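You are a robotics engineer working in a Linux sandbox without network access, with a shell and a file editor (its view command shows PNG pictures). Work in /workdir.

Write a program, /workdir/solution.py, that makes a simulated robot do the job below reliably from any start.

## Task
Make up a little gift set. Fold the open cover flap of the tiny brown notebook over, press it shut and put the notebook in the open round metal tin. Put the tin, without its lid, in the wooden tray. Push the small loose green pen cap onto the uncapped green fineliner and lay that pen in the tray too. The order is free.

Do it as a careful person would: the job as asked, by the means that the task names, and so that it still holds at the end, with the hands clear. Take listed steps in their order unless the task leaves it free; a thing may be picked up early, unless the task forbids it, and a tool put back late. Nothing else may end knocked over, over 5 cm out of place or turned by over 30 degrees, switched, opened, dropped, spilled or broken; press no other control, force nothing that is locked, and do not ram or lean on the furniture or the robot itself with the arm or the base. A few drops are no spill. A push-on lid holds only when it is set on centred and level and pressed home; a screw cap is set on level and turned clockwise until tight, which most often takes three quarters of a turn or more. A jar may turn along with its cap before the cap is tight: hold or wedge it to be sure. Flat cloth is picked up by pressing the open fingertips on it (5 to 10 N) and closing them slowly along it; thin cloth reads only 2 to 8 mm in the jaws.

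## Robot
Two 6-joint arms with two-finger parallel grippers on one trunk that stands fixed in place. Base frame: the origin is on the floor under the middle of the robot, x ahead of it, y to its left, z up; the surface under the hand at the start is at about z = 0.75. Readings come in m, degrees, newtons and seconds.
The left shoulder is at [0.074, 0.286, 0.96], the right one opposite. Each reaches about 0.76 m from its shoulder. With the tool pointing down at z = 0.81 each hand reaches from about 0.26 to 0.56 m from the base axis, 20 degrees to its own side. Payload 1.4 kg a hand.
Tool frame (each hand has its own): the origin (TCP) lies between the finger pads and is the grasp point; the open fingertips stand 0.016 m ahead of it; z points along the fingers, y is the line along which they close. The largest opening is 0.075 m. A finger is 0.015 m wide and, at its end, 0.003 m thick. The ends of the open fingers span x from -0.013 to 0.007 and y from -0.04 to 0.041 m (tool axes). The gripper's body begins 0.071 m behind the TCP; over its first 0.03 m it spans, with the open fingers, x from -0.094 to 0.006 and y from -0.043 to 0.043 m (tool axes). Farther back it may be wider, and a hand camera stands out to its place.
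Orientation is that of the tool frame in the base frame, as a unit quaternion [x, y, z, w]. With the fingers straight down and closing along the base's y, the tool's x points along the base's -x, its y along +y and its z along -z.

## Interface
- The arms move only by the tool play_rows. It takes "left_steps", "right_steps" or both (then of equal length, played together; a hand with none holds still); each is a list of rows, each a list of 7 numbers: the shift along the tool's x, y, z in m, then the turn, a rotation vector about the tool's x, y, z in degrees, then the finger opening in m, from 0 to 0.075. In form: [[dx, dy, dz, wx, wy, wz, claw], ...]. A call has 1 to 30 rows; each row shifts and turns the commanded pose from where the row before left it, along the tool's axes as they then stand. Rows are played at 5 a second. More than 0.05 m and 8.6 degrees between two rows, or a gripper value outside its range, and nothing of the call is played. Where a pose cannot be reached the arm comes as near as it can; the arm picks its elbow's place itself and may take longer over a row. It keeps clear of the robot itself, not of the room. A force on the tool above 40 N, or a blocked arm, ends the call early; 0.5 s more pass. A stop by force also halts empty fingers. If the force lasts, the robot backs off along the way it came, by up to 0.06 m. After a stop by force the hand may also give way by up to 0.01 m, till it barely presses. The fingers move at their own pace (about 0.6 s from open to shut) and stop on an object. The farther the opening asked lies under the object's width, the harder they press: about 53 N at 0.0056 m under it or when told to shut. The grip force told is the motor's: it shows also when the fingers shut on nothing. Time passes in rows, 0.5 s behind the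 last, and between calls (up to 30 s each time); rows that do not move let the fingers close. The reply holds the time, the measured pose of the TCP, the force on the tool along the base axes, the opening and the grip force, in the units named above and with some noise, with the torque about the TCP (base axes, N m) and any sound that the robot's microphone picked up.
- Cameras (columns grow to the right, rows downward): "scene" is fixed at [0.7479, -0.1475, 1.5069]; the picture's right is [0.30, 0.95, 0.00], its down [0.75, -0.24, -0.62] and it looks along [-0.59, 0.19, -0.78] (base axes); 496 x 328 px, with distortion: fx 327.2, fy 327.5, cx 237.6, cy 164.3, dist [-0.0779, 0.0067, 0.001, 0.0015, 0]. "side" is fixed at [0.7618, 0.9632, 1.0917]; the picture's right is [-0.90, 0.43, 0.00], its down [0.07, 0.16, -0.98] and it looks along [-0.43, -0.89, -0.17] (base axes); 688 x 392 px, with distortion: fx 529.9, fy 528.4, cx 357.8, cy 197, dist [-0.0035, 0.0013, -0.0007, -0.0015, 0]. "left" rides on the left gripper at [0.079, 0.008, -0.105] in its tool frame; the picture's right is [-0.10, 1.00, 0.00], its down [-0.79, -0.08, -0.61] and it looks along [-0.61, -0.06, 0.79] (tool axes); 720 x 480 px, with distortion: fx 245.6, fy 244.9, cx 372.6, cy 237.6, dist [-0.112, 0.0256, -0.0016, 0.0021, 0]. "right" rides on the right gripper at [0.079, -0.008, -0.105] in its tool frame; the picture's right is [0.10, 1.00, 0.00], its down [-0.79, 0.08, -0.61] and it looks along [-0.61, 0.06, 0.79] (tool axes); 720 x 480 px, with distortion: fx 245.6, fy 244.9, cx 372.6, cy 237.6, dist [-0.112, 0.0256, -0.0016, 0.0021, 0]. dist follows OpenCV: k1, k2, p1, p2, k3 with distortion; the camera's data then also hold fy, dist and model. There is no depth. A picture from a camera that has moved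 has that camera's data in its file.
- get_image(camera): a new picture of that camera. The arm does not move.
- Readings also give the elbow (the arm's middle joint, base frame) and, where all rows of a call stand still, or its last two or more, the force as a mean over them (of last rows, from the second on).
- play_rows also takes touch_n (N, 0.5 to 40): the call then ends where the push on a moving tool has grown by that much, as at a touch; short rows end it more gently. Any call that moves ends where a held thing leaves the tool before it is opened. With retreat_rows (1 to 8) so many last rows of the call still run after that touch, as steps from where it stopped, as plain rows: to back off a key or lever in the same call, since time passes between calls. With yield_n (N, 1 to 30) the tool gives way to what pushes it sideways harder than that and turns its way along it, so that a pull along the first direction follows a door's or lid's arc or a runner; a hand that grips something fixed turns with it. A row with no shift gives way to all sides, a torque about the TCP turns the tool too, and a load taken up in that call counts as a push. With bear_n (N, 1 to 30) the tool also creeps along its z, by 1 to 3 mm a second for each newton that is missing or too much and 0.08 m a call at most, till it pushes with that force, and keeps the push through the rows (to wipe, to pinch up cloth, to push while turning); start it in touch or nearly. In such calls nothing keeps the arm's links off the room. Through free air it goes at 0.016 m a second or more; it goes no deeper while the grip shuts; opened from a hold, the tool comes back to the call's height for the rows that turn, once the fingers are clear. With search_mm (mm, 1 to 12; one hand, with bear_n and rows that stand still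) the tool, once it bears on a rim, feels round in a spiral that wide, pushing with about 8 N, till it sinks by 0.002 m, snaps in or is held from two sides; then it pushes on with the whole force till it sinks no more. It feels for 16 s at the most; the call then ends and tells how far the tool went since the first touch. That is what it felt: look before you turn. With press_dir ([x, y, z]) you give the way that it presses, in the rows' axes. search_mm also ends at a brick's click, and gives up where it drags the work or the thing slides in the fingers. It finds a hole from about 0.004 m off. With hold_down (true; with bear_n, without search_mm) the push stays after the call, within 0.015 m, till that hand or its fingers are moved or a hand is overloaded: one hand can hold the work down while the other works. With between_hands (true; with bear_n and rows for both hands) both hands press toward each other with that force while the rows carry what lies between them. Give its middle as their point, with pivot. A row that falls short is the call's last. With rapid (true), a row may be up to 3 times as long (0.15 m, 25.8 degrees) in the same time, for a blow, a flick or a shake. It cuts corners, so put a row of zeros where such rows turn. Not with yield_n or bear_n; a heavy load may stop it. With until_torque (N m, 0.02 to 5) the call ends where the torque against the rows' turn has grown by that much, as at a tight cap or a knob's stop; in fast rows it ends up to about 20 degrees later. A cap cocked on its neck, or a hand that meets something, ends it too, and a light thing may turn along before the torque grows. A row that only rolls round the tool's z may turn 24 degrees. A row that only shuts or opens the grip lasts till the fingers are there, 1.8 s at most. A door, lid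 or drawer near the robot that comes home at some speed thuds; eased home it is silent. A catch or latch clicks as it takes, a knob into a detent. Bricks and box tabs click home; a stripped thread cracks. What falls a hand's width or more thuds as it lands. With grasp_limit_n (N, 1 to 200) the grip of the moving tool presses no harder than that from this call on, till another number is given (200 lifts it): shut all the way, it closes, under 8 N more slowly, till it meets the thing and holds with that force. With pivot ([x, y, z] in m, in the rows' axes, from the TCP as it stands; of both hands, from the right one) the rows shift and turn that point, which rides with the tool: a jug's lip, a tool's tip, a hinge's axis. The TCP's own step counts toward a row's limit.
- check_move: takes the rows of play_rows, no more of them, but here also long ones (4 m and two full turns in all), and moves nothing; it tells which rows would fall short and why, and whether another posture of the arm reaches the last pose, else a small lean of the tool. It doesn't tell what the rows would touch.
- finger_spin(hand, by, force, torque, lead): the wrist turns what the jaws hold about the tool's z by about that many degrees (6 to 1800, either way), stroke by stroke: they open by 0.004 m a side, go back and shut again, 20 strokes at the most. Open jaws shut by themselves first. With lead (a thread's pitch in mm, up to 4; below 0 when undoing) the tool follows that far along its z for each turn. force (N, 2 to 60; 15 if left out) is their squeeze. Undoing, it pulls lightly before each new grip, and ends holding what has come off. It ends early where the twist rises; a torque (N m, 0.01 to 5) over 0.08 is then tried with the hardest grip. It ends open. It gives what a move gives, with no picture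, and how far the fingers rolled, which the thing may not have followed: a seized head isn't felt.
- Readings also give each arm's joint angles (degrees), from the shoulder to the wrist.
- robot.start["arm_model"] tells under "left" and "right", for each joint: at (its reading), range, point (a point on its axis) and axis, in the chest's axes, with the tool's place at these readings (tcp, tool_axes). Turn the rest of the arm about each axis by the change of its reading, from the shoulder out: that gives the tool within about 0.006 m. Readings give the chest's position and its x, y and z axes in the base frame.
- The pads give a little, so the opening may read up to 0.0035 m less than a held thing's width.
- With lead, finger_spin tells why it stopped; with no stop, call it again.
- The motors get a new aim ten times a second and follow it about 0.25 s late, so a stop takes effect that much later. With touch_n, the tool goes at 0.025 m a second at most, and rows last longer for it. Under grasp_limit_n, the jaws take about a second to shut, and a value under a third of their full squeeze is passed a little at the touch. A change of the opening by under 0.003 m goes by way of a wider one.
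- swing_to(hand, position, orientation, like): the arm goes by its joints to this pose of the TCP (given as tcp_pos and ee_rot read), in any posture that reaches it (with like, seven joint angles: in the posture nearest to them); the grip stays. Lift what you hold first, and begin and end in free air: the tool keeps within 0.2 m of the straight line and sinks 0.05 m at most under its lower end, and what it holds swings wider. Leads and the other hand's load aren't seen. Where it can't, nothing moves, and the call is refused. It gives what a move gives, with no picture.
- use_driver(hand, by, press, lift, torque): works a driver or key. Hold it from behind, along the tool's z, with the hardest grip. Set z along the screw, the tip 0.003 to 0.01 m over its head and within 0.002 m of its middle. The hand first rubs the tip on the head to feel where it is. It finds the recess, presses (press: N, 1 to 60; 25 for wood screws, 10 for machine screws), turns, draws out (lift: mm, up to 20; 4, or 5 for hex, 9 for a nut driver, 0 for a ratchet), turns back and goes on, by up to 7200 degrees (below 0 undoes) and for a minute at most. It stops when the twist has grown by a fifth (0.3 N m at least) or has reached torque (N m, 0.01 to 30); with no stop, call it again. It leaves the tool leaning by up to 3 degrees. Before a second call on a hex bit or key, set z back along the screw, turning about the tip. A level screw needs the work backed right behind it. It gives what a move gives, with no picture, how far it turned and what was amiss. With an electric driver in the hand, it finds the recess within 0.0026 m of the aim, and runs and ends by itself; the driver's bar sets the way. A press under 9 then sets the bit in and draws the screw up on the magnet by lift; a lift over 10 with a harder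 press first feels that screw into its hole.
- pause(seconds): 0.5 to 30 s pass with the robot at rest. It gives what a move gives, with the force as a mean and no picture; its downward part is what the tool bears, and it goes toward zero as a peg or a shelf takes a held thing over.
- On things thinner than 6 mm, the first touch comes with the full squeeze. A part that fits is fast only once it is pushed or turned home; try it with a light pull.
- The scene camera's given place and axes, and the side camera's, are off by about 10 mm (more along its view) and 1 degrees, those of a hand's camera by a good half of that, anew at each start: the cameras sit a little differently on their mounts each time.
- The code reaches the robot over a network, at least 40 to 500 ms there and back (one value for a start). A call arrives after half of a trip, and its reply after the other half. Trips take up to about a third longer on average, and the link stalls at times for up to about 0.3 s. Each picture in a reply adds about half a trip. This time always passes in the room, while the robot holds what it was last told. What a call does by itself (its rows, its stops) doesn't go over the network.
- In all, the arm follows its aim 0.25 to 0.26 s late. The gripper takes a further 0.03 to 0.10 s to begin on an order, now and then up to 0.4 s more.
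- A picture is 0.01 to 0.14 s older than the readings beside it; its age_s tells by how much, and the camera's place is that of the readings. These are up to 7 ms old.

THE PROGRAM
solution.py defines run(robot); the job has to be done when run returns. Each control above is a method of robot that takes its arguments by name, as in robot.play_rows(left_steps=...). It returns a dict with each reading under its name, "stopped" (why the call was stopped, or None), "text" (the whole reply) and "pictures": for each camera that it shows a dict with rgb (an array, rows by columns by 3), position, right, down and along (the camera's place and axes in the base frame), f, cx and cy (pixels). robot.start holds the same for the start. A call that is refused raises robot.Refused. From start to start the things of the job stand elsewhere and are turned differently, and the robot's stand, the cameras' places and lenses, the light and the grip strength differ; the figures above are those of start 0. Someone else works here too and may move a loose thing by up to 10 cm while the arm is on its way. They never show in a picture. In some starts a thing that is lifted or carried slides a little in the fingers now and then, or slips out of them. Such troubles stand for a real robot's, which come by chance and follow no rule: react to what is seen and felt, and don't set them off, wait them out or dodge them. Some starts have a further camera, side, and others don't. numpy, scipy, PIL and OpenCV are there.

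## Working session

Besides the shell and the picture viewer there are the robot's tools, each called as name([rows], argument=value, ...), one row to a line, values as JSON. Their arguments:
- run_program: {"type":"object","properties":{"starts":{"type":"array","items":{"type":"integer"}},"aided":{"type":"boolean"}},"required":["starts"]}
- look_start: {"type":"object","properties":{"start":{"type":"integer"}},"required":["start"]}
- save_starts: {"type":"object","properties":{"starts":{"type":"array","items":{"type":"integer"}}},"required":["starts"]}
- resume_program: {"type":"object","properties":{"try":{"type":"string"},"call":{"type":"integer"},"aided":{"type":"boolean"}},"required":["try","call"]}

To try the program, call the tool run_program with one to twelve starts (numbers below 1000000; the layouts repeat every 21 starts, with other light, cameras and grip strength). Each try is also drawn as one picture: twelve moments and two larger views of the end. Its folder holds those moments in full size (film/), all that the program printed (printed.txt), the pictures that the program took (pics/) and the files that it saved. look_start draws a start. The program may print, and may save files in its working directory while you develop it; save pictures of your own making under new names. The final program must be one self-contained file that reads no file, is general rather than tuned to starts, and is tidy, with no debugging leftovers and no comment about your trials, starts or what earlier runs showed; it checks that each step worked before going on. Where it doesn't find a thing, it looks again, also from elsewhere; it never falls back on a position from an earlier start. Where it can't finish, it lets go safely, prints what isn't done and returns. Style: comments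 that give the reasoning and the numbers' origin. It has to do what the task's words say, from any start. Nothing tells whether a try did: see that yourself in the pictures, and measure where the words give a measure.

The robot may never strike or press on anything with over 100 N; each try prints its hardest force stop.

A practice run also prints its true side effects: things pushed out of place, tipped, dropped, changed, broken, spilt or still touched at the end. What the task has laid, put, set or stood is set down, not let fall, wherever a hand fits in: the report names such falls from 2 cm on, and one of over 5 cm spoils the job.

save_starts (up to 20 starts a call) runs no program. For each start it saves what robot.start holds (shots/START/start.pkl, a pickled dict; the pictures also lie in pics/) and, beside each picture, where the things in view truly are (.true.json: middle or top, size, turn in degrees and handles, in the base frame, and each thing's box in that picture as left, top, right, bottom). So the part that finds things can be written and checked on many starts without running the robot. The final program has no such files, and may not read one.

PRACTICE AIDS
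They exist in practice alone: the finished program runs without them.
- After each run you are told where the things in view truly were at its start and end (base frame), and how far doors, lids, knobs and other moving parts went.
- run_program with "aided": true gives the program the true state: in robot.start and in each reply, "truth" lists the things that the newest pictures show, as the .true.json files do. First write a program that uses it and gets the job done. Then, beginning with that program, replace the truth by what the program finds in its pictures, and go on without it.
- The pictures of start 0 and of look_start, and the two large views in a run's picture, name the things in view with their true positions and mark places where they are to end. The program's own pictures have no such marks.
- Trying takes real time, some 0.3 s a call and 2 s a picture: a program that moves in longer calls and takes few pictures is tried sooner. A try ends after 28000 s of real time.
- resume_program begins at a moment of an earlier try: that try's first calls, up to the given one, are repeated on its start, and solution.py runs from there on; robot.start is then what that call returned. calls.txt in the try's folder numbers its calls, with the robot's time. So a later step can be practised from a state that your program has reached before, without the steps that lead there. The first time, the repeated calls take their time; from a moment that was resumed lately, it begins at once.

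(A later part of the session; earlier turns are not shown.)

```bash
cd /workdir && cat src/b_calib.py src/c_arm.py
```

```text
# ---------------------------------------------------------------- calibration

# Where the gripper itself stands in a hand's picture (pixels), with room for the mount's error.
GRIPPER_IN_VIEW = np.array([[270, 190], [470, 190], [580, 330], [540, 480], [190, 480], [140, 330]])


def features(view):
    """SIFT points as rays in the camera's axes: once from the picture as it is, and once from the
    picture laid flat on the desk, where things look alike from very different sides."""
    grey = cv2.cvtColor(view.rgb, cv2.COLOR_RGB2GRAY)
    mask = cv2.fillPoly(np.full(grey.shape, 255, np.uint8), [GRIPPER_IN_VIEW], 0)
    x, y = np.meshgrid(np.arange(0.05, 1.0, 0.0012), np.arange(-0.7, 0.6, 0.0012))
    source = view.pixels(np.stack([x, y, np.full_like(x, TABLE + 0.005)], axis=-1)).astype(np.float32)
    flat_mask = cv2.erode(sample(mask, source), np.ones((15, 15))) // 255
    sift = cv2.SIFT_create(1200, contrastThreshold=0.015, enable_precise_upscale=True)
    sets = []
    for image, allowed in ((grey, mask), (sample(grey, source), flat_mask)):
        points, descriptors = sift.detectAndCompute(image, allowed)
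        if len(points) < 10:
            sets.append(None)
            continue
        pixels = np.array([point.pt for point in points])
        sets.append((view.local_rays(pixels if image is grey else sample(source, pixels)),
                     unit(descriptors).astype(np.float32)))
    return sets


def shared_rays(first, second):
    """Pairs of rays to the same points in two pictures that agree on one camera move."""
    pairs = [np.zeros((0, 2, 3))]
    for a, b in zip(first, second):
        if a and b:
            distance = 2 - 2 * a[1] @ b[1].T
            rows = np.arange(len(distance))
            best, runner_up = np.argpartition(distance, 1, axis=1)[:, :2].T
            clear = distance[rows, best] < 0.7 ** 2 * distance[rows, runner_up]     # Lowe's ratio
            keep = clear & (distance.argmin(axis=0)[best] == rows)
            pairs.append(np.stack([a[0][keep], b[0][best[keep]]], axis=1))
    pairs = np.concatenate(pairs)
    if len(pairs) < 12:
        return pairs[:0]
    flat = pairs[:, :, :2] / pairs[:, :, 2:]
    agree = cv2.findEssentialMat(flat[:, 0].copy(), flat[:, 1].copy(), np.eye(3), cv2.RANSAC, 0.999, 0.006)[1]
    return pairs[:0] if agree is None or agree.sum() < 10 else pairs[agree.ravel() > 0]


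def fingertips(views):
    """Pixels of the two open fingertips: the peaks of the black shapes that stay in every picture."""
    still = np.median([view.rgb.max(axis=2) for view in views], axis=0).astype(np.float32)
    column, row = np.round(views[0].matrix[:2, 2]).astype(int)
    tips = []
    for left in (column - 125, column - 5):
        part = still[row - 75:row + 20, left:left + 120]
        # Eight times enlarged, the half-way grey gives the outline to a fraction of a pixel.
        large = cv2.resize(part, None, fx=8, fy=8, interpolation=cv2.INTER_CUBIC)
        dark = large < (np.percentile(part, 2) + np.median(part)) / 2
        labels, stats = cv2.connectedComponentsWithStats(dark.astype(np.uint8))[1:3]
        rows, columns = np.nonzero(labels == 1 + stats[1:, cv2.CC_STAT_AREA].argmax())
        peak = np.array([columns[rows < rows.min() + 12].mean(), rows.min()])
        tips.append((peak - 3.5) / 8 + [left, row - 75])
    return np.array(tips)


def calibrate(arms, views):
    """Find each arm's errors: rays to the same point must meet, rays to the things must meet at
    their known heights, and the fingertips must stand in the pictures where the sheet's measures
    of the tool put them."""
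    found = [features(view) for view in views]
    links = [(i, j, shared_rays(found[i], found[j])) for i in range(len(views)) for j in range(i)]
    first = np.concatenate([[i] * len(pairs) for i, _, pairs in links]).astype(int)
    second = np.concatenate([[j] * len(pairs) for _, j, pairs in links]).astype(int)
    rays = np.concatenate([pairs for _, _, pairs in links])
    own = [[view for view in views if view.side == arm.side] for arm in arms]
    tips = [fingertips(some) for some in own]
    # The corner of each fingertip nearest the camera, half-way through its 3 mm.
    corners = np.array([[0.007, -OPEN / 2 - 0.0015, 0], [0.007, OPEN / 2 + 0.0015, 0]])
    for arm, some in zip(arms, own):
        mean = np.mean([view.mount for view in some], axis=0)
        arm.mount = pose(mean[:3, 3], Rotation.from_matrix(mean[:3, :3]).as_matrix())
    count, marks = 2 * Errors.COUNT, []

    def misses(x):
        """By what angle each pair of rays misses, and each ray its thing; by how many pixels each fingertip."""
        tip_misses = []
        for arm, some, seen, values in zip(arms, own, tips, x[:count].reshape(2, -1)):
            arm.errors = Errors(values)
            for view in some:
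                view.correct(arm.errors, arm.mount)
            tip_misses.append(some[0].pixels(apply(some[0].tool, corners)) - seen)
        cameras = np.array([view.camera for view in views])
        a = np.einsum("nij,nj->ni", cameras[first, :3, :3], rays[:, 0])
        b = np.einsum("nij,nj->ni", cameras[second, :3, :3], rays[:, 1])
        base = cameras[second, :3, 3] - cameras[first, :3, 3]
        across_a, across_b = np.cross(base, a), np.cross(base, b)
        scale = np.sqrt(np.sum(across_a ** 2 + across_b ** 2, axis=1))
        places = x[count:].reshape(-1, 2)
        mark_misses = [unit(apply(inverse(view.camera), [*places[thing], height])) - ray
                       for view, ray, thing, height in marks]
        return np.sum(across_a * b, axis=1) / scale, np.ravel(mark_misses), np.ravel(tip_misses)

    def residuals(x, tolerance):
        pairs, things, pixels = misses(x)
        # Cauchy's loss: wrong pairs, and things that were moved meanwhile, count for little.
        pairs, things = [np.sign(miss) * np.sqrt(np.log1p((miss / tolerance) ** 2)) for miss in (pairs, things)]
        return np.r_[pairs, 3 * things, 4 * pixels, 2 * x[:count]]

    def improved(x, tolerances):
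        for tolerance in tolerances:    # rad; 0.002 is half a pixel
            x = least_squares(residuals, x, args=(tolerance,), x_scale="jac", max_nfev=10, ftol=1e-4).x
        misses(x)
        return x

    x = improved(np.zeros(count), (0.03, 0.006))
    for kind in (BARE_PEN, LOOSE_CAP, OPEN_BOOK, WOODEN_TRAY, TIN):
        seen = [one for view in views for one in sightings(view, kind, doubt=0.02)[:1] if one.in_sight > 0.85]
        if len(seen) > 2:
            mark = UP * TIN_HEIGHT if kind is TIN else kind.middle       # the tin is seen by its rim
            marks += [(one.view, unit(apply(inverse(one.view.camera) @ one.pose, mark)), (len(x) - count) // 2,
                       TABLE + kind.rest + mark[2]) for one in seen]
            x = np.r_[x, np.median([one.middle[:2] for one in seen], axis=0)]
    x = improved(x, (0.015, 0.005, 0.002))
    pairs, things, pixels = misses(x)
    DEV_calib(arms, x, pairs, pixels, things)
    return np.count_nonzero(np.abs(pairs) < 0.003)


# ---------------------------------------------------------------- moving

# How far a command has to lead each joint before it overcomes its friction and moves.
FRICTION = np.radians([0.22, 0.7, 0.35, 0.2, 0.3, 0.25])
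STIFFNESS = 400     # N per m that a command lies under the tool; sideways it is about half of that


class Arm:
    """One arm. Goals are true poses of the point between the fingertips."""

    def __init__(self, rig, side):
        self.rig, self.side = rig, side
        self.sign = 1 if side == "left" else -1
        self.chain = Chain(rig.reading["arm_model"][side], np.array(rig.reading["chest position"]))
        self.errors, self.mount = Errors(), None
        self.command = self.read
        self.opening = OPEN
        self.swing, self.last_angle = 0.0, self.q[0]
        self.load, self.grasp = None, None      # the kind of thing held, and the tool's pose in its frame

    def value(self, name):
        return np.array(self.rig.reading[f"{self.side}_{name}"])

    @property
    def q(self):
        return np.radians(self.value("joint angles"))[JOINTS]

    @property
    def read(self):
        return pose(self.value("tcp_pos"), Rotation.from_quat(self.value("ee_rot")).as_matrix()) @ pose(UP * TIP)

    @property
    def pose(self):
        return self.errors.correction(self.chain.forward(self.q), self.swing) @ self.read

    @property
    def load_pose(self):
        return self.pose @ inverse(self.grasp)

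    @property
    def width(self):
        return float(self.value("gripper_width"))

    @property
    def force(self):
        return self.value("mean force" if f"{self.side}_mean force" in self.rig.reading else "force")

    def note_swing(self):
        """Follow which side of its play the first joint leans on."""
        self.swing = np.clip(self.swing + (self.q[0] - self.last_angle) / 0.002, -1, 1)
        self.last_angle = self.q[0]

    def joints_for(self, goal):
        """The readings that go with a true pose."""
        q = self.chain.posture(goal)
        for _ in range(3):
            q = self.chain.posture(inverse(self.errors.correction(self.chain.forward(q), 0)) @ goal)
        return q

    def strain(self, tools):
        """What each of these poses costs: zero if it is easy, infinite if it leaves no joint room for
        the last corrections. The elbow counts as at its end at 30 degrees, 5 mm short of full reach."""
        q = np.degrees(self.chain.posture(pose(-self.errors.base) @ tools) - self.errors.offsets)
        low, high = np.degrees(self.chain.limits).T
        low[2] = 30
        room = np.minimum(q - low, high - q)
        cost = np.sum(np.maximum(0, (25 - room) / 12) ** 2, axis=-1)
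        return np.where(room.min(axis=-1) > 5, cost, np.inf)

    def rows_through(self, commands):
        """Rows that take the command through these poses; they are steps of the TCP in its own axes."""
        rows = []
        for command in commands:
            step = pose(UP * TIP) @ inverse(self.command) @ command @ pose(-UP * TIP)
            rows.append(np.r_[step[:3, 3], np.degrees(rotvec(step[:3, :3])), self.opening].tolist())
            self.command = command
        return rows

    def path(self, goal, speed):
        """Commands that take the tool along a straight line, each joint led by its friction. The
        tool turns as its joints would turn it, so the wrist never goes round the end of its range."""
        q_start, q_end = self.chain.posture(self.read), self.joints_for(goal)
        start, end = self.read[:3, 3], self.chain.forward(q_end)[0][:3, 3]
        sweep = np.abs(q_end - q_start)
        sweep = sweep[0] + abs(np.sum((q_end - q_start)[1:4])) + sweep[4] + sweep[5]
        count = int(max(np.linalg.norm(end - start) / (0.2 * speed), sweep / np.radians(7))) + 1    # a row: 0.2 s, 8.6 degrees
        commands, q, lead = [], q_start, 0.0
        for share in np.arange(1, count + 1) / count:
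            between = (1 - share) * q_start + share * q_end
            T = pose((1 - share) * start + share * end, self.chain.forward(between)[0][:3, :3])
            q, before = self.chain.posture(T), q
            lead = np.clip(lead + 3 * (q - before), -FRICTION, FRICTION)
            commands.append(self.chain.forward(np.clip(q + lead, *self.chain.limits.T))[0])
        return commands

    def play(self, commands, rest=0, **options):
        rows = self.rows_through(list(commands))
        rows += [[0.0] * 6 + [self.opening]] * rest
        return self.rig.play({self: rows}, **options)

    def move(self, goal, speed=0.18, rest=0, **options):
        return self.play(self.path(goal, speed), rest, **options)

    def nudged(self, goal, free=True):
        """The command moved by what the tool lacks to a goal close by. A joint that has to move
        also gets most of its friction's lead at once, or it would stick for several steps."""
        T, points, axes = self.chain.forward(self.q)
        J = np.vstack([np.cross(axes, T[:3, 3] - points).T, axes.T])
        to_joints = np.linalg.solve(J.T @ J + 1e-4 * np.eye(6), J.T)
        lack = difference(goal, self.pose)
        needed, lead = to_joints @ lack, to_joints @ difference(self.command, self.read)
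        slack = np.maximum(0, 0.7 * FRICTION - lead * np.sign(needed))
        step = 0.8 * lack + free * J @ (slack * np.clip(needed / np.radians(0.3), -1, 1))
        return pose(self.command[:3, 3] + step[:3], turn(step[3:]) @ self.command[:3, :3])

    def easing(self):
        """Commands that take a push off the tool, a little at a time."""
        back = difference(self.read, self.command)
        return [pose(self.command[:3, 3] + share * back[:3], turn(share * back[3:]) @ self.command[:3, :3])
                for share in np.arange(1, 9) / 8]

    def reach(self, goal, tolerance=0.0015, speed=0.1):
        """Move, then work off what friction and load have left. Tells whether the tool got there."""
        if np.abs(difference(goal, self.pose) / np.repeat([0.008, 0.05], 3)).max() > 1:
            self.move(goal, speed)
        for _ in range(8):
            if np.linalg.norm(goal[:3, 3] - self.pose[:3, 3]) < tolerance:
                return True
            self.play([self.nudged(goal)])
            DEV_arm(self, "nudge", goal)
        return False

    def lower(self, goal, below=0.005, press=1.6):
        """Come straight down toward a goal in small steps till something bears the tool with this
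        force; returns how far over the goal that was. The force reading is too rough for this, but
        the arm is a soft spring: it falls behind its command by more than it did in free air."""
        free_lag = most_lag = 0.011     # what friction alone can cause
        moving = True
        for _ in range(40):
            height = self.pose[2, 3]
            if height < goal[2, 3] - below:
                break
            step = np.clip(moving * (height - goal[2, 3]) / 3, 0.003, 0.008)
            self.play([self.nudged(at_height(goal, height - step), moving)])
            DEV_arm(self, "lower", goal)
            moving, lag = self.pose[2, 3] < height - 0.4 * step, (self.read - self.command)[2, 3]
            if moving:
                free_lag = min(lag, most_lag)
            elif lag > (free_lag if height < goal[2, 3] + 0.006 else most_lag) + press / STIFFNESS:
                break
        return self.pose[2, 3] - goal[2, 3]

    def grip(self, opening, force=200):
        self.opening = opening
        self.play([], rest=5, grasp_limit_n=force)

    def look(self):
        view = View(self.rig.robot.get_image(camera=self.side)["pictures"][self.side], self)
        DEV_view(view)
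        return view


class Rig:
    """The robot, its newest readings and its two arms."""

    def __init__(self, robot):
        self.robot, self.reading = robot, robot.start
        self.left, self.right = Arm(self, "left"), Arm(self, "right")
        self.arms = [self.left, self.right]
        self.sounds = ""

    def other(self, arm):
        return self.right if arm is self.left else self.left

    def play(self, rows, **options):
        """Play rows for one arm or both. Whatever cuts them short is trouble."""
        count = max(map(len, rows.values()))
        padded = {arm: own + [[0.0] * 6 + [arm.opening]] * (count - len(own)) for arm, own in rows.items()}
        for first in range(0, count, 30):
            steps = {f"{arm.side}_steps": own[first:first + 30] for arm, own in padded.items()}
            self.reading = self.robot.play_rows(**steps, **options)
            self.sounds += str(self.reading.get("heard") or "")
            for arm in self.arms:
                arm.note_swing()
            reason = self.reading["stopped"] or next((key for key in self.reading if "out of reach" in key), None)
            if reason:
                for arm in rows:
                    arm.command = arm.read
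                raise Trouble(f"the move ended early ({reason})")


# Poses from which the left hand surveys the desk; the right hand's are their mirror images.
# They spread over the working space and turn each wrist joint both ways, so that the errors can be
# told apart. x, y, height over the desk (m); yaw, pitch, roll (degrees).
SURVEY = [(0.36, 0.26, 0.20, 10, 0, 0), (0.48, 0.24, 0.13, -35, 15, -18), (0.44, 0.18, 0.19, -85, 0, 12),
          (0.34, 0.12, 0.10, -70, 18, 20), (0.33, 0.06, 0.17, -25, -8, -5), (0.44, 0.10, 0.09, 25, 5, -20),
          (0.52, 0.06, 0.16, 0, 22, 0), (0.46, -0.02, 0.09, -45, 0, 0), (0.36, -0.06, 0.14, -100, 15, 0),
          (0.40, -0.04, 0.19, 15, 8, -22)]


def parking_pose(arm):
    return pose([0.30, 0.40 * arm.sign, TABLE + 0.20], pointing_down(0.0))


def survey_poses(arm):
    for x, y, height, *angles in SURVEY:
        yaw, pitch, roll = np.radians(angles)
        yield pose([x, y * arm.sign, TABLE + height], pointing_down(yaw * arm.sign, pitch, roll * arm.sign))


def survey(rig):
    rig.play({arm: arm.rows_through(arm.path(parking_pose(arm), 0.18)) for arm in rig.arms})
    views = []
    for arm in rig.arms:
        for goal in survey_poses(arm):
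            arm.move(goal, rest=1)
            views.append(arm.look())
        arm.move(parking_pose(arm))
    return views
```

```bash
cd /workdir && cat src/d_plan.py
```

```text
# ---------------------------------------------------------------- planning

ROBOT_FRONT = 0.155     # 20 mm clear of the robot's base plate, which is level with a hand's camera
CLUTTER_HEIGHT = 0.03   # taken for whatever else lies on the mat

# A finger, measured on pictures: height over its tip, how far it reaches toward the tool's -x, thickness.
FINGER = [(0.0, 0.0015, 0.002), (0.012, 0.011, 0.004), (0.027, 0.023, 0.0065), (0.05, 0.045, 0.015)]


def fingers(opening):
    """The two fingers as lumps, in the tool's axes."""
    return [np.array([(x, side * (opening / 2 + y), -height) for height, back, thickness in FINGER
                      for x in (0.007, -back) for y in (0, thickness)]) for side in (-1, 1)]


def hand_points(opening):
    """Points on the outside of fingers, body and camera, in the tool's axes."""
    return np.vstack([*fingers(opening), box((-0.094, 0.006), (-0.05, 0.05), [-0.087]),
                      box((0.065, 0.092), (-0.02, 0.02), [-0.11])])


class Desk:
    """Where the things of the job were last seen, and where the mat is bare."""

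    CORNER, CELL = np.array([0.05, -0.6]), 0.004

    def __init__(self, views):
        self.poses = {}
        for kind in (OPEN_BOOK, TIN, WOODEN_TRAY, BARE_PEN, LOOSE_CAP):
            seen = [one for view in views for one in sightings(view, kind, doubt=0.005) if one.in_sight > 0.85]
            if seen:        # take the place on which most pictures agree, as the nearest of them shows it
                places = np.array([one.middle for one in seen])
                backing = (np.linalg.norm(places - places[:, None], axis=2) < 0.015).sum(axis=1)
                self.note(kind, seen[np.argmax(backing - [one.distance for one in seen])].pose)
        x, y = np.meshgrid(*(corner + self.CELL * np.arange(300) for corner in self.CORNER))
        grid = np.stack([x, y, np.full_like(x, TABLE)], axis=-1)
        votes = 0
        for view in views:
            ballot = cv2.fillPoly(2 * balanced(view)[1].mat.astype(np.float32) - 1, [GRIPPER_IN_VIEW], 0)
            votes = votes + sample(ballot, view.pixels(grid))
        labels, stats = cv2.connectedComponentsWithStats((votes > 0).astype(np.uint8), connectivity=4)[1:3]
        bare = labels == 1 + stats[1:, cv2.CC_STAT_AREA].argmax()
        mat = cv2.fillConvexPoly(np.zeros(bare.shape, np.uint8), cv2.convexHull(np.argwhere(bare)[:, ::-1]), 1) > 0
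        for kind, T in self.poses.items():      # seen at a slant, a thing hides about its height of mat
            bare |= mat & (kind.beside(apply(inverse(T), grid)) < 0.008 + kind.middle[2] + kind.size[2] / 2)
        self.maps = {"edge": self.depth(mat)}
        self.maps["clutter"] = self.depth(bare | (self.maps["edge"] < 0.02))     # the mat's edge is ragged

    def depth(self, area):
        return self.CELL * cv2.distanceTransform(area.astype(np.uint8), cv2.DIST_L2, 5)

    def distance_to(self, name, points):
        """How far points lie from the mat's "edge" or from the "clutter" on it."""
        column, row = np.moveaxis(np.clip((points[..., :2] - self.CORNER) / self.CELL + 0.5, 0, 299).astype(int), -1, 0)
        return self.maps[name][row, column]

    def holds(self, container, points):
        """Whether all these points lie over the container."""
        return container in self.poses and np.all(container.beside(apply(inverse(self.poses[container]), points)) < 0)

    def floor_under(self, kind, point):
        return (TABLE + TRAY_FLOOR * (kind is not WOODEN_TRAY and self.holds(WOODEN_TRAY, point))
                + TIN_FLOOR * (kind not in (TIN, WOODEN_TRAY) and self.holds(TIN, point)))

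    def note(self, kind, T):
        """Keep a thing's pose, laid flat. One that looks alike both ways round keeps the way it had."""
        middle, yaw = apply(T, kind.middle * [1, 1, 0]), heading(T[:3, 0])
        if kind is TIN:
            yaw = 0.0
        elif kind in (SHUT_BOOK, WOODEN_TRAY) and self.poses.get(kind, T)[:3, 0] @ T[:3, 0] < 0:
            yaw += np.pi
        flat = pose(middle, turn(UP * yaw)) @ pose(-kind.middle)
        self.poses[kind] = at_height(flat, self.floor_under(kind, middle) + kind.rest)

    def room(self, points, ignoring):
        """How far points are from hitting anything. Tin and tray are walls round a hollow."""
        room = np.maximum(self.distance_to("clutter", points), points[..., 2] - TABLE - CLUTTER_HEIGHT)
        room[points[..., 0] < ROBOT_FRONT] = -np.inf
        for kind, T in self.poses.items():
            if kind is not ignoring:
                local = apply(inverse(T), points)
                beside = kind.beside(local)
                if kind in (TIN, WOODEN_TRAY):
                    beside = np.maximum(beside, -beside - (TIN_WALL if kind is TIN else TRAY_WALL))
                room = np.minimum(room, np.maximum(beside, local[..., 2] - kind.middle[2] - kind.size[2] / 2))
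        return room

    def bare_round(self, points, ignoring):
        """How far the bare mat reaches round points."""
        bare = np.minimum(self.distance_to("edge", points), self.distance_to("clutter", points))
        for kind, T in self.poses.items():
            if kind not in ignoring:
                bare = np.minimum(bare, kind.beside(apply(inverse(T), points)))
        return bare

    def cost(self, arm, tools, opening, ignoring=None):
        """What it costs an arm to come down to each of these poses, in strain and in want of room."""
        cost = np.maximum(arm.strain(tools), arm.strain(pose(UP * 0.05) @ tools))
        possible = np.isfinite(cost)
        if possible.any():
            room = self.room(carried(tools[possible], hand_points(opening)), ignoring).min(axis=-1)
            cost[possible] += crowding(room)
        return cost

    def free_places(self, kind, near):
        """Choices of where to lay a thing on the bare mat, near a point and well away from the desk's edge."""
        places = np.array([pose([x, y, TABLE + kind.rest], turn(UP * yaw)) @ pose(-kind.middle * [1, 1, 0])
                           for x in np.arange(0.24, 0.55, 0.02) for y in np.arange(-0.24, 0.25, 0.02) for yaw in YAWS[::2]])
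        points = carried(places, kind.footprint)
        bare = self.bare_round(points, [kind, SHUT_BOOK] if kind is TIN and self.in_tin else [kind]).min(axis=1)
        cost = (crowding(bare / 3) + crowding(self.distance_to("edge", points).min(axis=1) / 6)
                + 10 * np.linalg.norm(points.mean(axis=1)[:, :2] - near[:2], axis=1))
        return Choices(places, np.where(bare > 0.005, cost, np.inf)).best(2500)

    @property
    def in_tin(self):
        return SHUT_BOOK in self.poses and self.holds(TIN, self.poses[SHUT_BOOK][:3, 3])


def crowding(room):
    """The cost of a gap. The hand is placed to about 2 mm, so 8 mm are free and no gap is very dear."""
    return np.maximum(0, (0.008 - room) / 0.0025) ** 2


class Choices:
    """Poses to choose from, each with a cost."""

    def __init__(self, poses, costs=0.0):
        self.poses = np.reshape(poses, (-1, 4, 4))
        self.costs = np.broadcast_to(np.ravel(costs), len(self.poses))

    def best(self, count):
        order = np.argsort(self.costs)[:count]
        return Choices(self.poses[order], self.costs[order])


YAWS = np.radians(np.arange(0, 360, 15))
PITCHES = np.radians([-10, 0, 10, 20, 30, 40, 50])       # each 10 degrees add about 45 mm to the reach


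def graded(grasps):
    """Grasps, the upright ones preferred: the more the fingers lean, the less of their tips touches."""
    grasps = np.array(grasps)
    return Choices(grasps, (np.arcsin(grasps[:, 2, 0]) / np.radians(25)) ** 2)


def from_above(kind, x, yaw, pitch):
    """The grasp across a thing's x axis with the fingers' lower corner on the desk."""
    return pose([x, kind.middle[1], 0.007 * max(0, np.sin(pitch)) - kind.rest], pointing_down(yaw, pitch))


class Handling:
    """How a thing is taken: the grasps, its width there, the openings to take and leave it, the squeeze (N)."""

    def __init__(self, grasps, width, taking, leaving, squeeze):
        self.grasps, self.width, self.squeeze = graded(grasps), width, squeeze
        self.taking, self.leaving = taking, leaving


def by_the_barrel(kind, *places):
    """Gripped at the first of these places along it, near its middle, unless another is much easier."""
    handling = Handling([from_above(kind, x, yaw, pitch) for x in places for yaw in (0, np.pi) for pitch in PITCHES],
                        2 * kind.rest, 0.026, 0.017, 200)
    handling.grasps.costs = handling.grasps.costs + 100 * np.abs(handling.grasps.poses[:, 0, 3] - places[0])
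    return handling


# With its charm the notebook spans 68 mm along one diagonal, and the tin is 71 mm wide inside.
# So it goes in tilted, with the plain corner of that diagonal first.
DIAGONAL = unit(CHARM * [1, 1, 0])
BOOK_CENTRE = 0.0035 * DIAGONAL
BOOK_TILT = turn(np.radians(15) * np.cross(DIAGONAL, UP))

HANDLING = {
    BARE_PEN: by_the_barrel(BARE_PEN, -0.05, -0.02, -0.07, -0.09),
    CAPPED_PEN: by_the_barrel(CAPPED_PEN, -0.042, -0.025, -0.06, -0.08),
    LOOSE_CAP: by_the_barrel(LOOSE_CAP, 0.013),
    # Across its width, which leaves the fingers room in the tin, and gently: its covers are card.
    # Upright fingers widen toward one side only, so they take it beside what will be the tin's middle.
    SHUT_BOOK: Handling([from_above(SHUT_BOOK, BOOK_CENTRE[0] + np.cos(yaw) * (0.015 * pitch - 0.005), yaw, pitch)
                         for yaw in (0, np.pi) for pitch in PITCHES], 2 * BOOK_HALF[1], 0.054, 0.047, 10),
    # The tin is wider than the jaws open: pinch its wall, with the tips clear of the notebook.
    TIN: Handling([pose(R=turn(UP * yaw)) @ pose([0, side * (TIN_RADIUS - TIN_WALL / 2), 0.015], pointing_down(0, pitch))
                   for yaw in YAWS for side in (-1, 1) for pitch in PITCHES], TIN_WALL, 0.019, 0.014, 200),
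}


def book_places(desk):
    """Choices for the notebook: in the middle of the tin, any way round."""
    return Choices([desk.poses[TIN] @ pose(UP * TIN_FLOOR, turn(UP * yaw)) @ pose(-BOOK_CENTRE) for yaw in YAWS])


def tin_places(desk):
    """Choices for the tin: snug in a corner of the tray, or the pen would not fit beside it."""
    corner = TRAY_HALF - TRAY_WALL - TIN_RADIUS
    return Choices([desk.poses[WOODEN_TRAY] @ pose([*corner * (i, j), TRAY_FLOOR], turn(UP * yaw))
                    for i in (-1, 1) for j in (-1, 1) for yaw in YAWS])


def pen_places(desk):
    """Choices for the pen: on the tray's floor, as far as can be from its walls and the tin. The hand
    may roll it a little about its axis to reach farther."""
    tray = desk.poses[WOODEN_TRAY]
    turns = np.array([pose(R=turn(UP * yaw)) @ pose(-CAPPED_PEN.middle * [1, 1, 0])
                      for yaw in np.radians(np.r_[-40:41:4, 140:221:4])])
    shifts = np.array([pose([x, y, TRAY_FLOOR + CAP_RADIUS])
                       for x in np.linspace(-0.03, 0.03, 21) for y in np.linspace(-0.039, 0.039, 27)])
    places = shifts[:, None] @ turns
    axis = carried(places, np.outer(np.linspace(-BARREL, CAP_LENGTH, 25), [1, 0, 0]))
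    room = -WOODEN_TRAY.beside(axis) - TRAY_WALL
    if TIN in desk.poses:
        room = np.minimum(room, TIN.beside(apply(inverse(desk.poses[TIN]) @ tray, axis)))
    flat = Choices(tray @ places, 2 * crowding(room.min(axis=-1) - CAP_RADIUS)).best(150)
    rolls = np.radians([-40, -30, -20, -10, 0, 10, 20, 30, 40])
    return Choices(flat.poses[:, None] @ np.array([pose(R=turn([roll, 0, 0])) for roll in rolls]),
                   flat.costs[:, None] - flat.costs[0] + (rolls / np.radians(20)) ** 2)


def way_in(desk, kind, place):
    """The poses through which a thing goes to its place in the tin or the tray. The first is at the
    height at which it is carried, and from the one before the last it is lowered till it stands."""
    if kind is SHUT_BOOK:       # its low corner draws the light tin along, which leaves all the play to the charm
        return [place @ pose(along * DIAGONAL + UP * height, R) for along, height, R in (
            (0.005, 0.038, BOOK_TILT), (0.005, 0.022, BOOK_TILT), (-0.004, 0.020, BOOK_TILT),
            (-0.004, 0.012, np.eye(3)), (-0.004, 0.0, np.eye(3)))]
    if kind is TIN:             # down well clear of the tray's walls, then close over its floor into the corner
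        tray = desk.poses[WOODEN_TRAY]
        outward = tray[:3, :3] @ (np.sign(apply(inverse(tray), place[:3, 3])) * [1, 1, 0])
        return [shifted(place, along * outward + UP * height)
                for along, height in ((-0.01, 0.03), (-0.01, 0.007), (0.003, 0.007), (0.002, 0.0))]
    return [shifted(place, UP * 0.033), place]


def placing_costs(desk, kind, arm, grasps, places):
    """What it costs to set a thing down: one row for each place, one column for each grasp."""
    cost = places.costs[:, None] + desk.cost(arm, places.poses[:, None] @ grasps, HANDLING[kind].width + 0.005, kind)
    if kind is SHUT_BOOK:
        cost += desk.cost(arm, places.poses[:, None] @ pose(UP * 0.03, BOOK_TILT) @ grasps, 0.0, kind)
    return cost


def ways_to(desk, kind, arms, places):
    """For each arm its grasps, each with the cost of the best place that it can bring the thing to."""
    grasps = HANDLING[kind].grasps
    return {arm: Choices(grasps.poses, grasps.costs + placing_costs(desk, kind, arm, grasps.poses, places).min(axis=0))
            for arm in arms}


def taking_costs(desk, kind, arm, grasps, places):
    """What it costs to take a thing up and go on: one row for each place, one column for each grasp."""
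    return grasps.costs + desk.cost(arm, places[:, None] @ grasps.poses, HANDLING[kind].taking, kind)


def cheapest(desk, kind, ways):
    """The cost, the arm and the grasp of the best of these ways from where the thing lies."""
    costs = {arm: taking_costs(desk, kind, arm, grasps, desk.poses[kind][None])[0] for arm, grasps in ways.items()}
    arm = min(costs, key=lambda arm: costs[arm].min())
    return costs[arm].min(), arm, ways[arm].poses[costs[arm].argmin()]


def stopovers(desk, kind, ways, near):
    """Choices of where to lay a thing on the mat so that one of these ways is open from there."""
    places = desk.free_places(kind, near)
    onward = [taking_costs(desk, kind, arm, grasps.best(40), places.poses).min(axis=1) for arm, grasps in ways.items()]
    return Choices(places.poses, places.costs + np.min(onward, axis=0)).best(200)


# For capping, the right hand takes the pen and the left the cap, each with its camera on the side
# where they meet. They then lean 30 degrees apart about the pen's axis, so that the cameras pass
# each other and see nib and mouth from two sides.
PEN_GRASP, CAP_GRASP = from_above(BARE_PEN, -0.04, np.pi, 0), from_above(LOOSE_CAP, 0.017, 0, 0)
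PEN_LEAN, CAP_LEAN = (pose(R=turn([np.radians(angle), 0, 0])) for angle in (-30, 30))
FIRST_GAP = 0.036       # between shoulder and mouth while they are lined up: the nib and the clip just clear


def capping_place(desk, rig):
    """Where the pen's shoulder is held for capping: easy for both arms, and low over bare mat."""
    places = np.array([pose([x, y, TABLE + 0.04], turn(UP * yaw)) for x in np.arange(0.26, 0.5, 0.02)
                       for y in np.arange(-0.2, 0.15, 0.02) for yaw in np.radians(np.arange(180, 271, 10))])
    points = carried(places, np.outer(np.linspace(-BARREL, FIRST_GAP + CAP_LENGTH, 10), [1, 0, 0]))
    cost = crowding(desk.distance_to("edge", points).min(axis=1) / 10) + 3 * np.abs(places[:, 1, 3])
    cost += 0.3 * crowding(np.maximum(0, desk.bare_round(points, [BARE_PEN, LOOSE_CAP]).min(axis=1) / 4))
    for gap in (FIRST_GAP, 0.0, -0.05):     # under the push the commands lead the hands by 50 mm
        cost += desk.cost(rig.right, places @ pose([max(0, -gap), 0, 0]) @ PEN_LEAN @ PEN_GRASP, 0.02, BARE_PEN) / 3
        cost += desk.cost(rig.left, places @ pose([gap, 0, 0]) @ CAP_LEAN @ CAP_GRASP, 0.02, LOOSE_CAP) / 3
    DEV("station cost", cost.min().round(2), mm(places[cost.argmin()][:3, 3]), dg(heading(places[cost.argmin()][:3, 0])))
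    return places[cost.argmin()]
```

```bash
cd /workdir && cat src/f_job.py src/g_steps.py
```

```text
# ---------------------------------------------------------------- handling things

HOVER = 0.05            # an empty hand looks, and travels, this far over what it is going to touch
CARRY = 0.040           # a load's underside: over the tin's rim, yet a fall from there does no harm


def raised(T, by):
    return shifted(T, UP * by)


def differs(A, B, shift, angle):
    change = difference(A, B)
    return np.linalg.norm(change[:2]) > shift or np.linalg.norm(change[3:]) > np.radians(angle)


class Worker:
    """Finds, takes and sets down things."""

    def __init__(self, rig, desk):
        self.rig, self.desk = rig, desk

    def park(self, arm):
        if not arm.load and differs(arm.pose, parking_pose(arm), 0.03, 15):
            self.rise(arm, TABLE + 0.08)
            arm.move(parking_pose(arm))

    @staticmethod
    def rise(arm, height):
        if arm.pose[2, 3] < height - 0.008:
            arm.move(at_height(arm.pose, height), 0.06)

    def travel(self, arm, goal):
        """Bring an empty hand to a pose, over everything on the way and with the other hand out of it."""
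        self.park(self.rig.other(arm))
        if differs(arm.pose, goal, 0.015, 15):
            self.rise(arm, TABLE + HOVER)
        arm.move(goal, 0.15, rest=1)

    def spot(self, view, kind):
        """Note where a picture shows a thing. One that isn't where it was must be in full sight."""
        known, seen = self.desk.poses.get(kind), None
        if kind in (TIN, WOODEN_TRAY):      # the notebook, and the tin as a mirror, look like the tray
            lying = {one: T for one, T in self.desk.poses.items() if kind is WOODEN_TRAY and one in (TIN, SHUT_BOOK)}
            held = {arm.load: arm.load_pose for arm in self.rig.arms if arm.load}
            view = view.behind(placed(fingers(view.width), view.tool)
                               + [lump for one, T in (lying | held).items() for lump in placed(one.shape, T)])
        if known is not None and kind is not TIN:
            seen = track(view, kind, known, [0.01, 0.01, 0.0015, 1.0 * (kind in (LOOSE_CAP, CAPPED_PEN)), 0, 0.1])
        if not seen or seen.score < 0.8 or seen.in_sight < 0.4:
            support = TABLE if known is None else known[2, 3] - kind.rest
            seen = next((one for one in sightings(view, kind, support, 0.005) if one.in_sight > 0.9 and
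                         (known is None or np.linalg.norm(one.middle - apply(known, kind.middle)) < 0.22)), None)
        DEV_spot(view, kind, seen, known)
        if seen:
            self.desk.note(kind, seen.pose)
        return seen

    def look_at(self, point, height=0.09):
        """A picture of a place by a free hand. The camera sees best what lies straight under it."""
        tools = np.array([pose([*point[:2], TABLE], pointing_down(yaw, pitch)) @ pose([-0.02, 0, -height])
                          for pitch in PITCHES[1:] for yaw in YAWS])
        costs = {arm: arm.strain(tools) + graded(tools).costs + np.linalg.norm(tools - arm.pose, axis=(1, 2))
                 + crowding(self.desk.room(carried(tools, hand_points(OPEN)), None).min(axis=1))
                 + 5 * np.linalg.norm(arm.pose[:2, 3] - point[:2]) for arm in self.rig.arms if not arm.load}
        arm = min(costs, key=lambda arm: costs[arm].min())
        if np.isfinite(costs[arm].min()):
            self.rise(arm, TABLE + HOVER)
            arm.opening = OPEN
            self.travel(arm, tools[costs[arm].argmin()])
        return arm.look()

    def search(self, point):
        """Pictures of a place from near and from higher up, then of the whole desk."""
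        if point is not None:
            yield self.look_at(point)
            yield self.look_at(point, 0.17)
        for arm in self.rig.arms:
            for goal in survey_poses(arm):
                self.rise(arm, TABLE + 0.08)
                arm.opening = OPEN
                self.travel(arm, goal)
                yield arm.look()

    def find(self, *kinds):
        """Look for a thing, which may be in any of these states, till it is seen."""
        if any(arm.load for arm in self.rig.arms):
            raise Trouble(f"the {kinds[0].name} is not where it was")
        last = next((apply(self.desk.poses[kind], kind.middle) for kind in kinds if kind in self.desk.poses), None)
        for view in self.search(last):
            for kind in kinds:
                seen = self.spot(view, kind)
                if seen:
                    for other in set(kinds) - {kind}:
                        self.desk.poses.pop(other, None)
                    return seen
        raise Trouble(f"the {kinds[0].name} is nowhere to be seen")

    def approach(self, kind, ways):
        """Bring the open fingers close over a thing by the cheapest way, following it if it was moved."""
        desk = self.desk
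        for _ in range(5):
            cost, arm, grasp = cheapest(desk, kind, ways())
            DEV("take", kind.name, arm.side, "cost", cost.round(2), "at", mm(grasp[:3, 3]), "pitch", dg(np.arcsin(-grasp[2, 0])))
            if not np.isfinite(cost):
                raise Trouble(f"no hand can take the {kind.name} where it lies")
            planned = desk.poses[kind]
            self.rise(arm, TABLE + HOVER)
            arm.opening = HANDLING[kind].taking
            self.travel(arm, raised(planned @ grasp, HOVER))
            if not self.spot(arm.look(), kind):
                self.find(kind)
            elif not differs(desk.poses[kind], planned, 0.015, 12):
                planned = desk.poses[kind]
                arm.reach(raised(planned @ grasp, 0.022), 0.003)
                if self.spot(arm.look(), kind) and not differs(desk.poses[kind], planned, 0.007, 10):
                    return arm, grasp
        raise Trouble(f"the {kind.name} was not seen twice in one place")

    def take(self, kind, ways):
        """Pick a thing up; returns the arm that holds it."""
        handling = HANDLING[kind]
        arm, grasp = self.approach(kind, ways)
        goal = self.desk.poses[kind] @ grasp
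        short = arm.lower(goal, below=-0.001 if kind is TIN else 0.005)
        if short > 0.008:
            raise Trouble(f"the fingers met something on their way down to the {kind.name}")
        arm.grip(0.0, handling.squeeze)
        DEV_arm(arm, "gripped", goal)
        if not -0.003 < arm.width - handling.width < 0.005:
            raise Trouble(f"the fingers closed to {1000 * arm.width:.0f} mm, not on the {kind.name}")
        # The fingers have centred the thing between them; along them it is where it lay.
        lack = (arm.pose[:3, 3] - goal[:3, 3]) * [1, 1, kind is TIN]
        arm.load, arm.grasp = kind, grasp @ pose(lack @ goal[:3, :3] * [1, 0, 1])
        self.lift(arm)
        self.check_load(arm, arm.look())
        return arm

    def lift(self, arm):
        self.rise(arm, arm.pose[2, 3] + TABLE + CARRY + arm.load.rest - arm.load_pose[2, 3])

    def check_load(self, arm, view):
        """See that a load is still in the fingers, and how it has slid."""
        DEV_true(*DEV_NAMES[arm.load.name])
        DEV("   load at", mm(apply(arm.load_pose, arm.load.middle)))
        if arm.load is TIN:
            x, y, z = arm.grasp[:3, :3].T
            seen = Rim(view.behind(placed(fingers(view.width), view.tool))).settle(
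                arm.load_pose, np.array([[*0.008 * x, 0, 0, 0], [*0.008 * z, 0, 0, 0], [0, 0, 0, *0.2 * y]]))
            DEV("   slid", mm((seen.middle - apply(arm.load_pose, TIN.middle)) @ view.tool[:3, :3]), dg(difference(seen.pose, arm.load_pose)[3:] @ view.tool[:3, :3]), seen.score)
        else:
            seen = track(view.in_frame(view.tool), arm.load, inverse(arm.grasp), [0.004, 0.001, 0.001, 0.7 * (arm.load in (LOOSE_CAP, CAPPED_PEN)), 0.03, 0.02])
            if seen:
                DEV("   slid", mm(seen.middle - apply(inverse(arm.grasp), arm.load.middle)))

    def put(self, arm, choices, *containers):
        """Set a load down at the best of the places that choices() gives, and draw the hand back."""
        desk, kind = self.desk, arm.load
        self.park(self.rig.other(arm))
        for _ in range(4):
            places = choices()
            costs = placing_costs(desk, kind, arm, arm.grasp, places)[:, 0]
            if not np.isfinite(costs.min()):
                raise Trouble(f"the {arm.side} hand cannot bring the {kind.name} to its place")
            place = places.poses[costs.argmin()]
            DEV("put", kind.name, "cost", costs.min().round(2), mm(place[:3, 3]), dg(heading(place[:3, 0])), "roll", dg(np.arcsin(place[2, 1])))
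            self.lift(arm)
            arm.move(at_height(place, TABLE + CARRY + kind.rest) @ arm.grasp, 0.1, rest=1)
            view, before = arm.look(), dict(desk.poses)
            self.check_load(arm, view)
            for container in containers:
                self.spot(view, container)
            if not any(differs(desk.poses[one], before[one], 0.008, 5) for one in containers):
                break
        way = [at_height(place, TABLE + CARRY + kind.rest), place]
        if containers:
            way = way_in(desk, kind, desk.poses[containers[0]] @ inverse(before[containers[0]]) @ place)
        arm.reach(way[0] @ arm.grasp)
        for step in way[1:-1]:
            arm.move(step @ arm.grasp, 0.02)
            DEV_arm(arm, "way", step @ arm.grasp); arm.look(); DEV_true(*DEV_NAMES[kind.name], *DEV_NAMES[containers[0].name])
        short = arm.lower(way[-1] @ arm.grasp)
        DEV_arm(arm, "down", way[-1] @ arm.grasp); arm.look(); DEV_true(*DEV_NAMES[kind.name])
        if short > 0.009:
            raise Trouble(f"the {kind.name} met something {1000 * short:.0f} mm over its place")
        self.let_go(arm)

    def let_go(self, arm):
        kind = arm.load
        self.desk.note(kind, arm.load_pose)
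        arm.load = None
        arm.grip(HANDLING[kind].leaving)
        self.rise(arm, TABLE + HOVER + 0.01)

    def make_reachable(self, kind, ways):
        """If none of these ways is good from where a thing lies, lay it where one is."""
        desk = self.desk
        direct = cheapest(desk, kind, ways())[0]
        if direct > 8:
            places = stopovers(desk, kind, ways(), apply(desk.poses[kind], kind.middle))
            detours = ways_to(desk, kind, self.rig.arms, places)
            DEV("detour", kind.name, direct, cheapest(desk, kind, detours)[0])
            if cheapest(desk, kind, detours)[0] + 4 < direct:
                self.put(self.take(kind, lambda: detours), lambda: places)

    def transfer(self, kind, choices, *containers):
        def ways():
            return ways_to(self.desk, kind, self.rig.arms, choices(self.desk))

        self.make_reachable(kind, ways)
        self.put(self.take(kind, ways), lambda: choices(self.desk), *containers)


# ---------------------------------------------------------------- the job

# The way of the shut fingertips in the notebook's frame: y, z (m) and their lean (degrees). They reach
# under the cover and push it upright. Then they lean over its free edge and come down with it:
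# the long lever and the downward rub keep the light notebook from sliding away.
FOLD = [(-0.058, 0.023, 35), (-0.028, 0.023, 30), (-0.019, 0.025, -5), (-0.010, 0.024, -20), (-0.001, 0.019, -20),
        (0.005, 0.014, -10)]


class Job(Worker):
    def shut_notebook(self):
        desk = self.desk
        strokes = np.array([[pose([0, y, z], turn([np.radians(lean), 0, 0]) @ pointing_down(yaw, pitch)) @ pose([-0.003, 0, 0])
                             for y, z, lean in FOLD] for yaw in (0, np.pi) for pitch in PITCHES])
        for _ in range(4):
            book = desk.poses[OPEN_BOOK]
            costs = {arm: desk.cost(arm, book @ strokes, 0.0, OPEN_BOOK).max(axis=1) + graded(strokes[:, -1]).costs
                     for arm in self.rig.arms}
            arm = min(costs, key=lambda arm: costs[arm].min())
            DEV("fold", arm.side, costs[arm].round(1))
            if not np.isfinite(costs[arm].min()):
                raise Trouble("no hand can get at the notebook's cover")
            stroke = strokes[costs[arm].argmin()]
            self.rise(arm, TABLE + HOVER)
            arm.opening = 0.0
            self.travel(arm, raised(book @ stroke[0], HOVER))
            if not self.spot(arm.look(), OPEN_BOOK):
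                self.find(OPEN_BOOK)
            elif not differs(desk.poses[OPEN_BOOK], book, 0.015, 12):
                break
        book = desk.poses[OPEN_BOOK]
        arm.reach(book @ stroke[0], 0.002)
        for step in stroke[1:]:
            arm.move(book @ step, 0.03)
            DEV_arm(arm, "fold", book @ step)
        arm.lower(at_height(book @ stroke[-1], book[2, 3] + BOOK_TOP), press=5)
        self.rise(arm, TABLE + HOVER)
        desk.note(SHUT_BOOK, desk.poses.pop(OPEN_BOOK))

    def press_cover(self):
        desk = self.desk
        presses = graded([pose([0, 0.005, BOOK_TOP], pointing_down(yaw, pitch)) @ pose([-0.003, 0, 0])
                          for yaw in YAWS for pitch in PITCHES])
        tools = desk.poses[SHUT_BOOK] @ presses.poses
        costs = {arm: presses.costs + desk.cost(arm, tools, 0.0, SHUT_BOOK) + effort(arm, tools) for arm in self.rig.arms}
        arm = min(costs, key=lambda arm: costs[arm].min())
        goal = tools[costs[arm].argmin()]
        arm.opening = 0.0
        self.travel(arm, raised(goal, HOVER))
        self.spot(arm.look(), SHUT_BOOK); DEV_true(*DEV_NAMES["shut notebook"])
        arm.reach(raised(goal, 0.02), 0.003)
        short = arm.lower(goal, press=4)
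        DEV_arm(arm, "pressed", goal)
        self.rise(arm, TABLE + HOVER + 0.01)

    def line_up(self):
        """Measure with both cameras how pen and cap lie in the fingers."""
        views = [arm.look() for arm in self.rig.arms]
        for arm, marks in ((self.rig.right, (-0.03, 0.02)), (self.rig.left, (0.0, 0.025))):
            guess = arm.load_pose
            seen = [track(view, arm.load, guess, [0.004, 0.004, 0.004, 0.5 * (arm.load is LOOSE_CAP), 0.05, 0.05])
                    for view in views]
            if not all(seen):
                raise Trouble(f"the {arm.load.name} is not to be seen in the {arm.side} hand")
            near, far = (crossing(seen, [x, 0, 0]) for x in marks)
            axis = unit(far - near)
            arm.grasp = inverse(aimed(guess, near - marks[0] * axis, axis)) @ arm.pose

    def cap_pen(self):
        rig, desk, left, right = self.rig, self.desk, self.rig.left, self.rig.right
        ways = {BARE_PEN: lambda: {right: Choices(PEN_GRASP)}, LOOSE_CAP: lambda: {left: Choices(CAP_GRASP)}}
        for kind in (BARE_PEN, LOOSE_CAP):
            self.make_reachable(kind, ways[kind])
        place = capping_place(desk, rig)
        self.take(BARE_PEN, ways[BARE_PEN])
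        waiting = place @ PEN_LEAN @ right.grasp        # a hand's length and a half from where the left one will work
        right.move(shifted(waiting, [0, min(-0.06, desk.poses[LOOSE_CAP][1, 3] - 0.3 - waiting[1, 3]), 0]), 0.1)
        self.take(LOOSE_CAP, ways[LOOSE_CAP])
        left.move(place @ pose([FIRST_GAP + 0.02, -0.05, 0]) @ CAP_LEAN @ left.grasp, 0.1)
        right.reach(place @ PEN_LEAN @ right.grasp, 0.003)
        left.reach(place @ pose([FIRST_GAP + 0.004, 0, 0]) @ CAP_LEAN @ left.grasp, 0.003)

        def offset():
            return apply(inverse(right.load_pose), left.load_pose[:3, 3])

        def cap_at(gap):
            pen = right.load_pose
            return aimed(place @ CAP_LEAN, apply(pen, [gap, 0, 0]), pen[:3, 0]) @ left.grasp

        def lead(arm):
            return abs((arm.command - arm.read)[:3, 3] @ place[:3, 0])

        def DEV_rel(tag):
            DEV(f'[{_DEVR[0].n}]', tag, mm(offset()), dg((inverse(right.load_pose) @ left.load_pose)[1:3, 0]), 'FL', (left.force @ place[:3, :3]).round(1), 'lead', mm((left.command - left.read)[:3, 3] @ place[:3, :3]), mm((right.command - right.read)[:3, 3] @ place[:3, :3]), 'pen', mm(apply(inverse(place), right.load_pose[:3, 3])))

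        for _ in range(5):
            self.line_up()
            DEV_rel("measured")
            if np.linalg.norm(offset()[1:]) < 0.0012:
                break
            left.reach(cap_at(FIRST_GAP), 0.001)
        rig.sounds = ""
        for _ in range(30):
            gap = offset()[0]
            if gap < 0.003 or lead(left) > 0.02:
                break
            left.play([left.nudged(cap_at(gap - 0.003), gap > 0.015)])
            DEV_rel("slide")
        if offset()[0] > 0.009:
            raise Trouble("the cap did not slide over the nib")
        for _ in range(30):
            if "snap" in rig.sounds or min(lead(left), lead(right)) > 0.075:
                break
            gap = offset()[0]
            left.grasp = inverse(cap_at(gap) @ inverse(left.grasp)) @ left.pose
            goals = {right: place @ pose([0.004, 0, 0]) @ PEN_LEAN, left: place @ pose([gap - 0.004, 0, 0]) @ CAP_LEAN}
            rig.play({arm: arm.rows_through([arm.nudged(goals[arm] @ arm.grasp, False)]) for arm in rig.arms})
            DEV_rel("push")
        rig.play({arm: arm.rows_through(arm.easing()) for arm in rig.arms})
        DEV_rel("eased"); right.look(); DEV_true(*DEV_NAMES["capped pen"])
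        left.load, right.load = None, CAPPED_PEN
        del desk.poses[BARE_PEN], desk.poses[LOOSE_CAP]
        left.grip(0.04)
        left.move(left.pose @ pose([-0.02, 0, -0.05]), 0.05)
        for view in (left.look(), right.look()):
            for kind in (BARE_PEN, CAPPED_PEN):
                track(view, kind, right.load_pose @ pose(R=turn([1.2, 0, 0])), [0.004, 0.004, 0.004, 0.7, 0.05, 0.05])
        left.move(shifted(left.pose, [0, 0.1, 0.02]))
        onward = ways_to(desk, CAPPED_PEN, rig.arms, pen_places(desk))
        places = stopovers(desk, CAPPED_PEN, onward, apply(place, CAPPED_PEN.middle))
        self.put(right, lambda: places)


def effort(arm, tools):
    """A small cost for the way from where the hand is, so that the nearer of two equal choices wins."""
    return np.linalg.norm((tools - arm.pose) * [0.5, 0.5, 0.5, 5], axis=(-1, -2))


def aimed(T, origin, axis):
    """The pose with this origin and x axis that is least turned from T."""
    normal = np.cross(T[:3, 0], axis)
    return pose(origin, turn(unit(normal) * np.arctan2(np.linalg.norm(normal), T[:3, 0] @ axis)) @ T[:3, :3])


def crossing(seen, point):
    """Where the rays to one point of a thing meet. One camera alone is unsure of the depth."""
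    origins = [one.view.camera[:3, 3] for one in seen]
    rays = [unit(apply(one.pose, point) - origin) for one, origin in zip(seen, origins)]
    across = [np.eye(3) - np.outer(ray, ray) for ray in rays]
    return np.linalg.solve(sum(across), sum(A @ origin for A, origin in zip(across, origins)))
```

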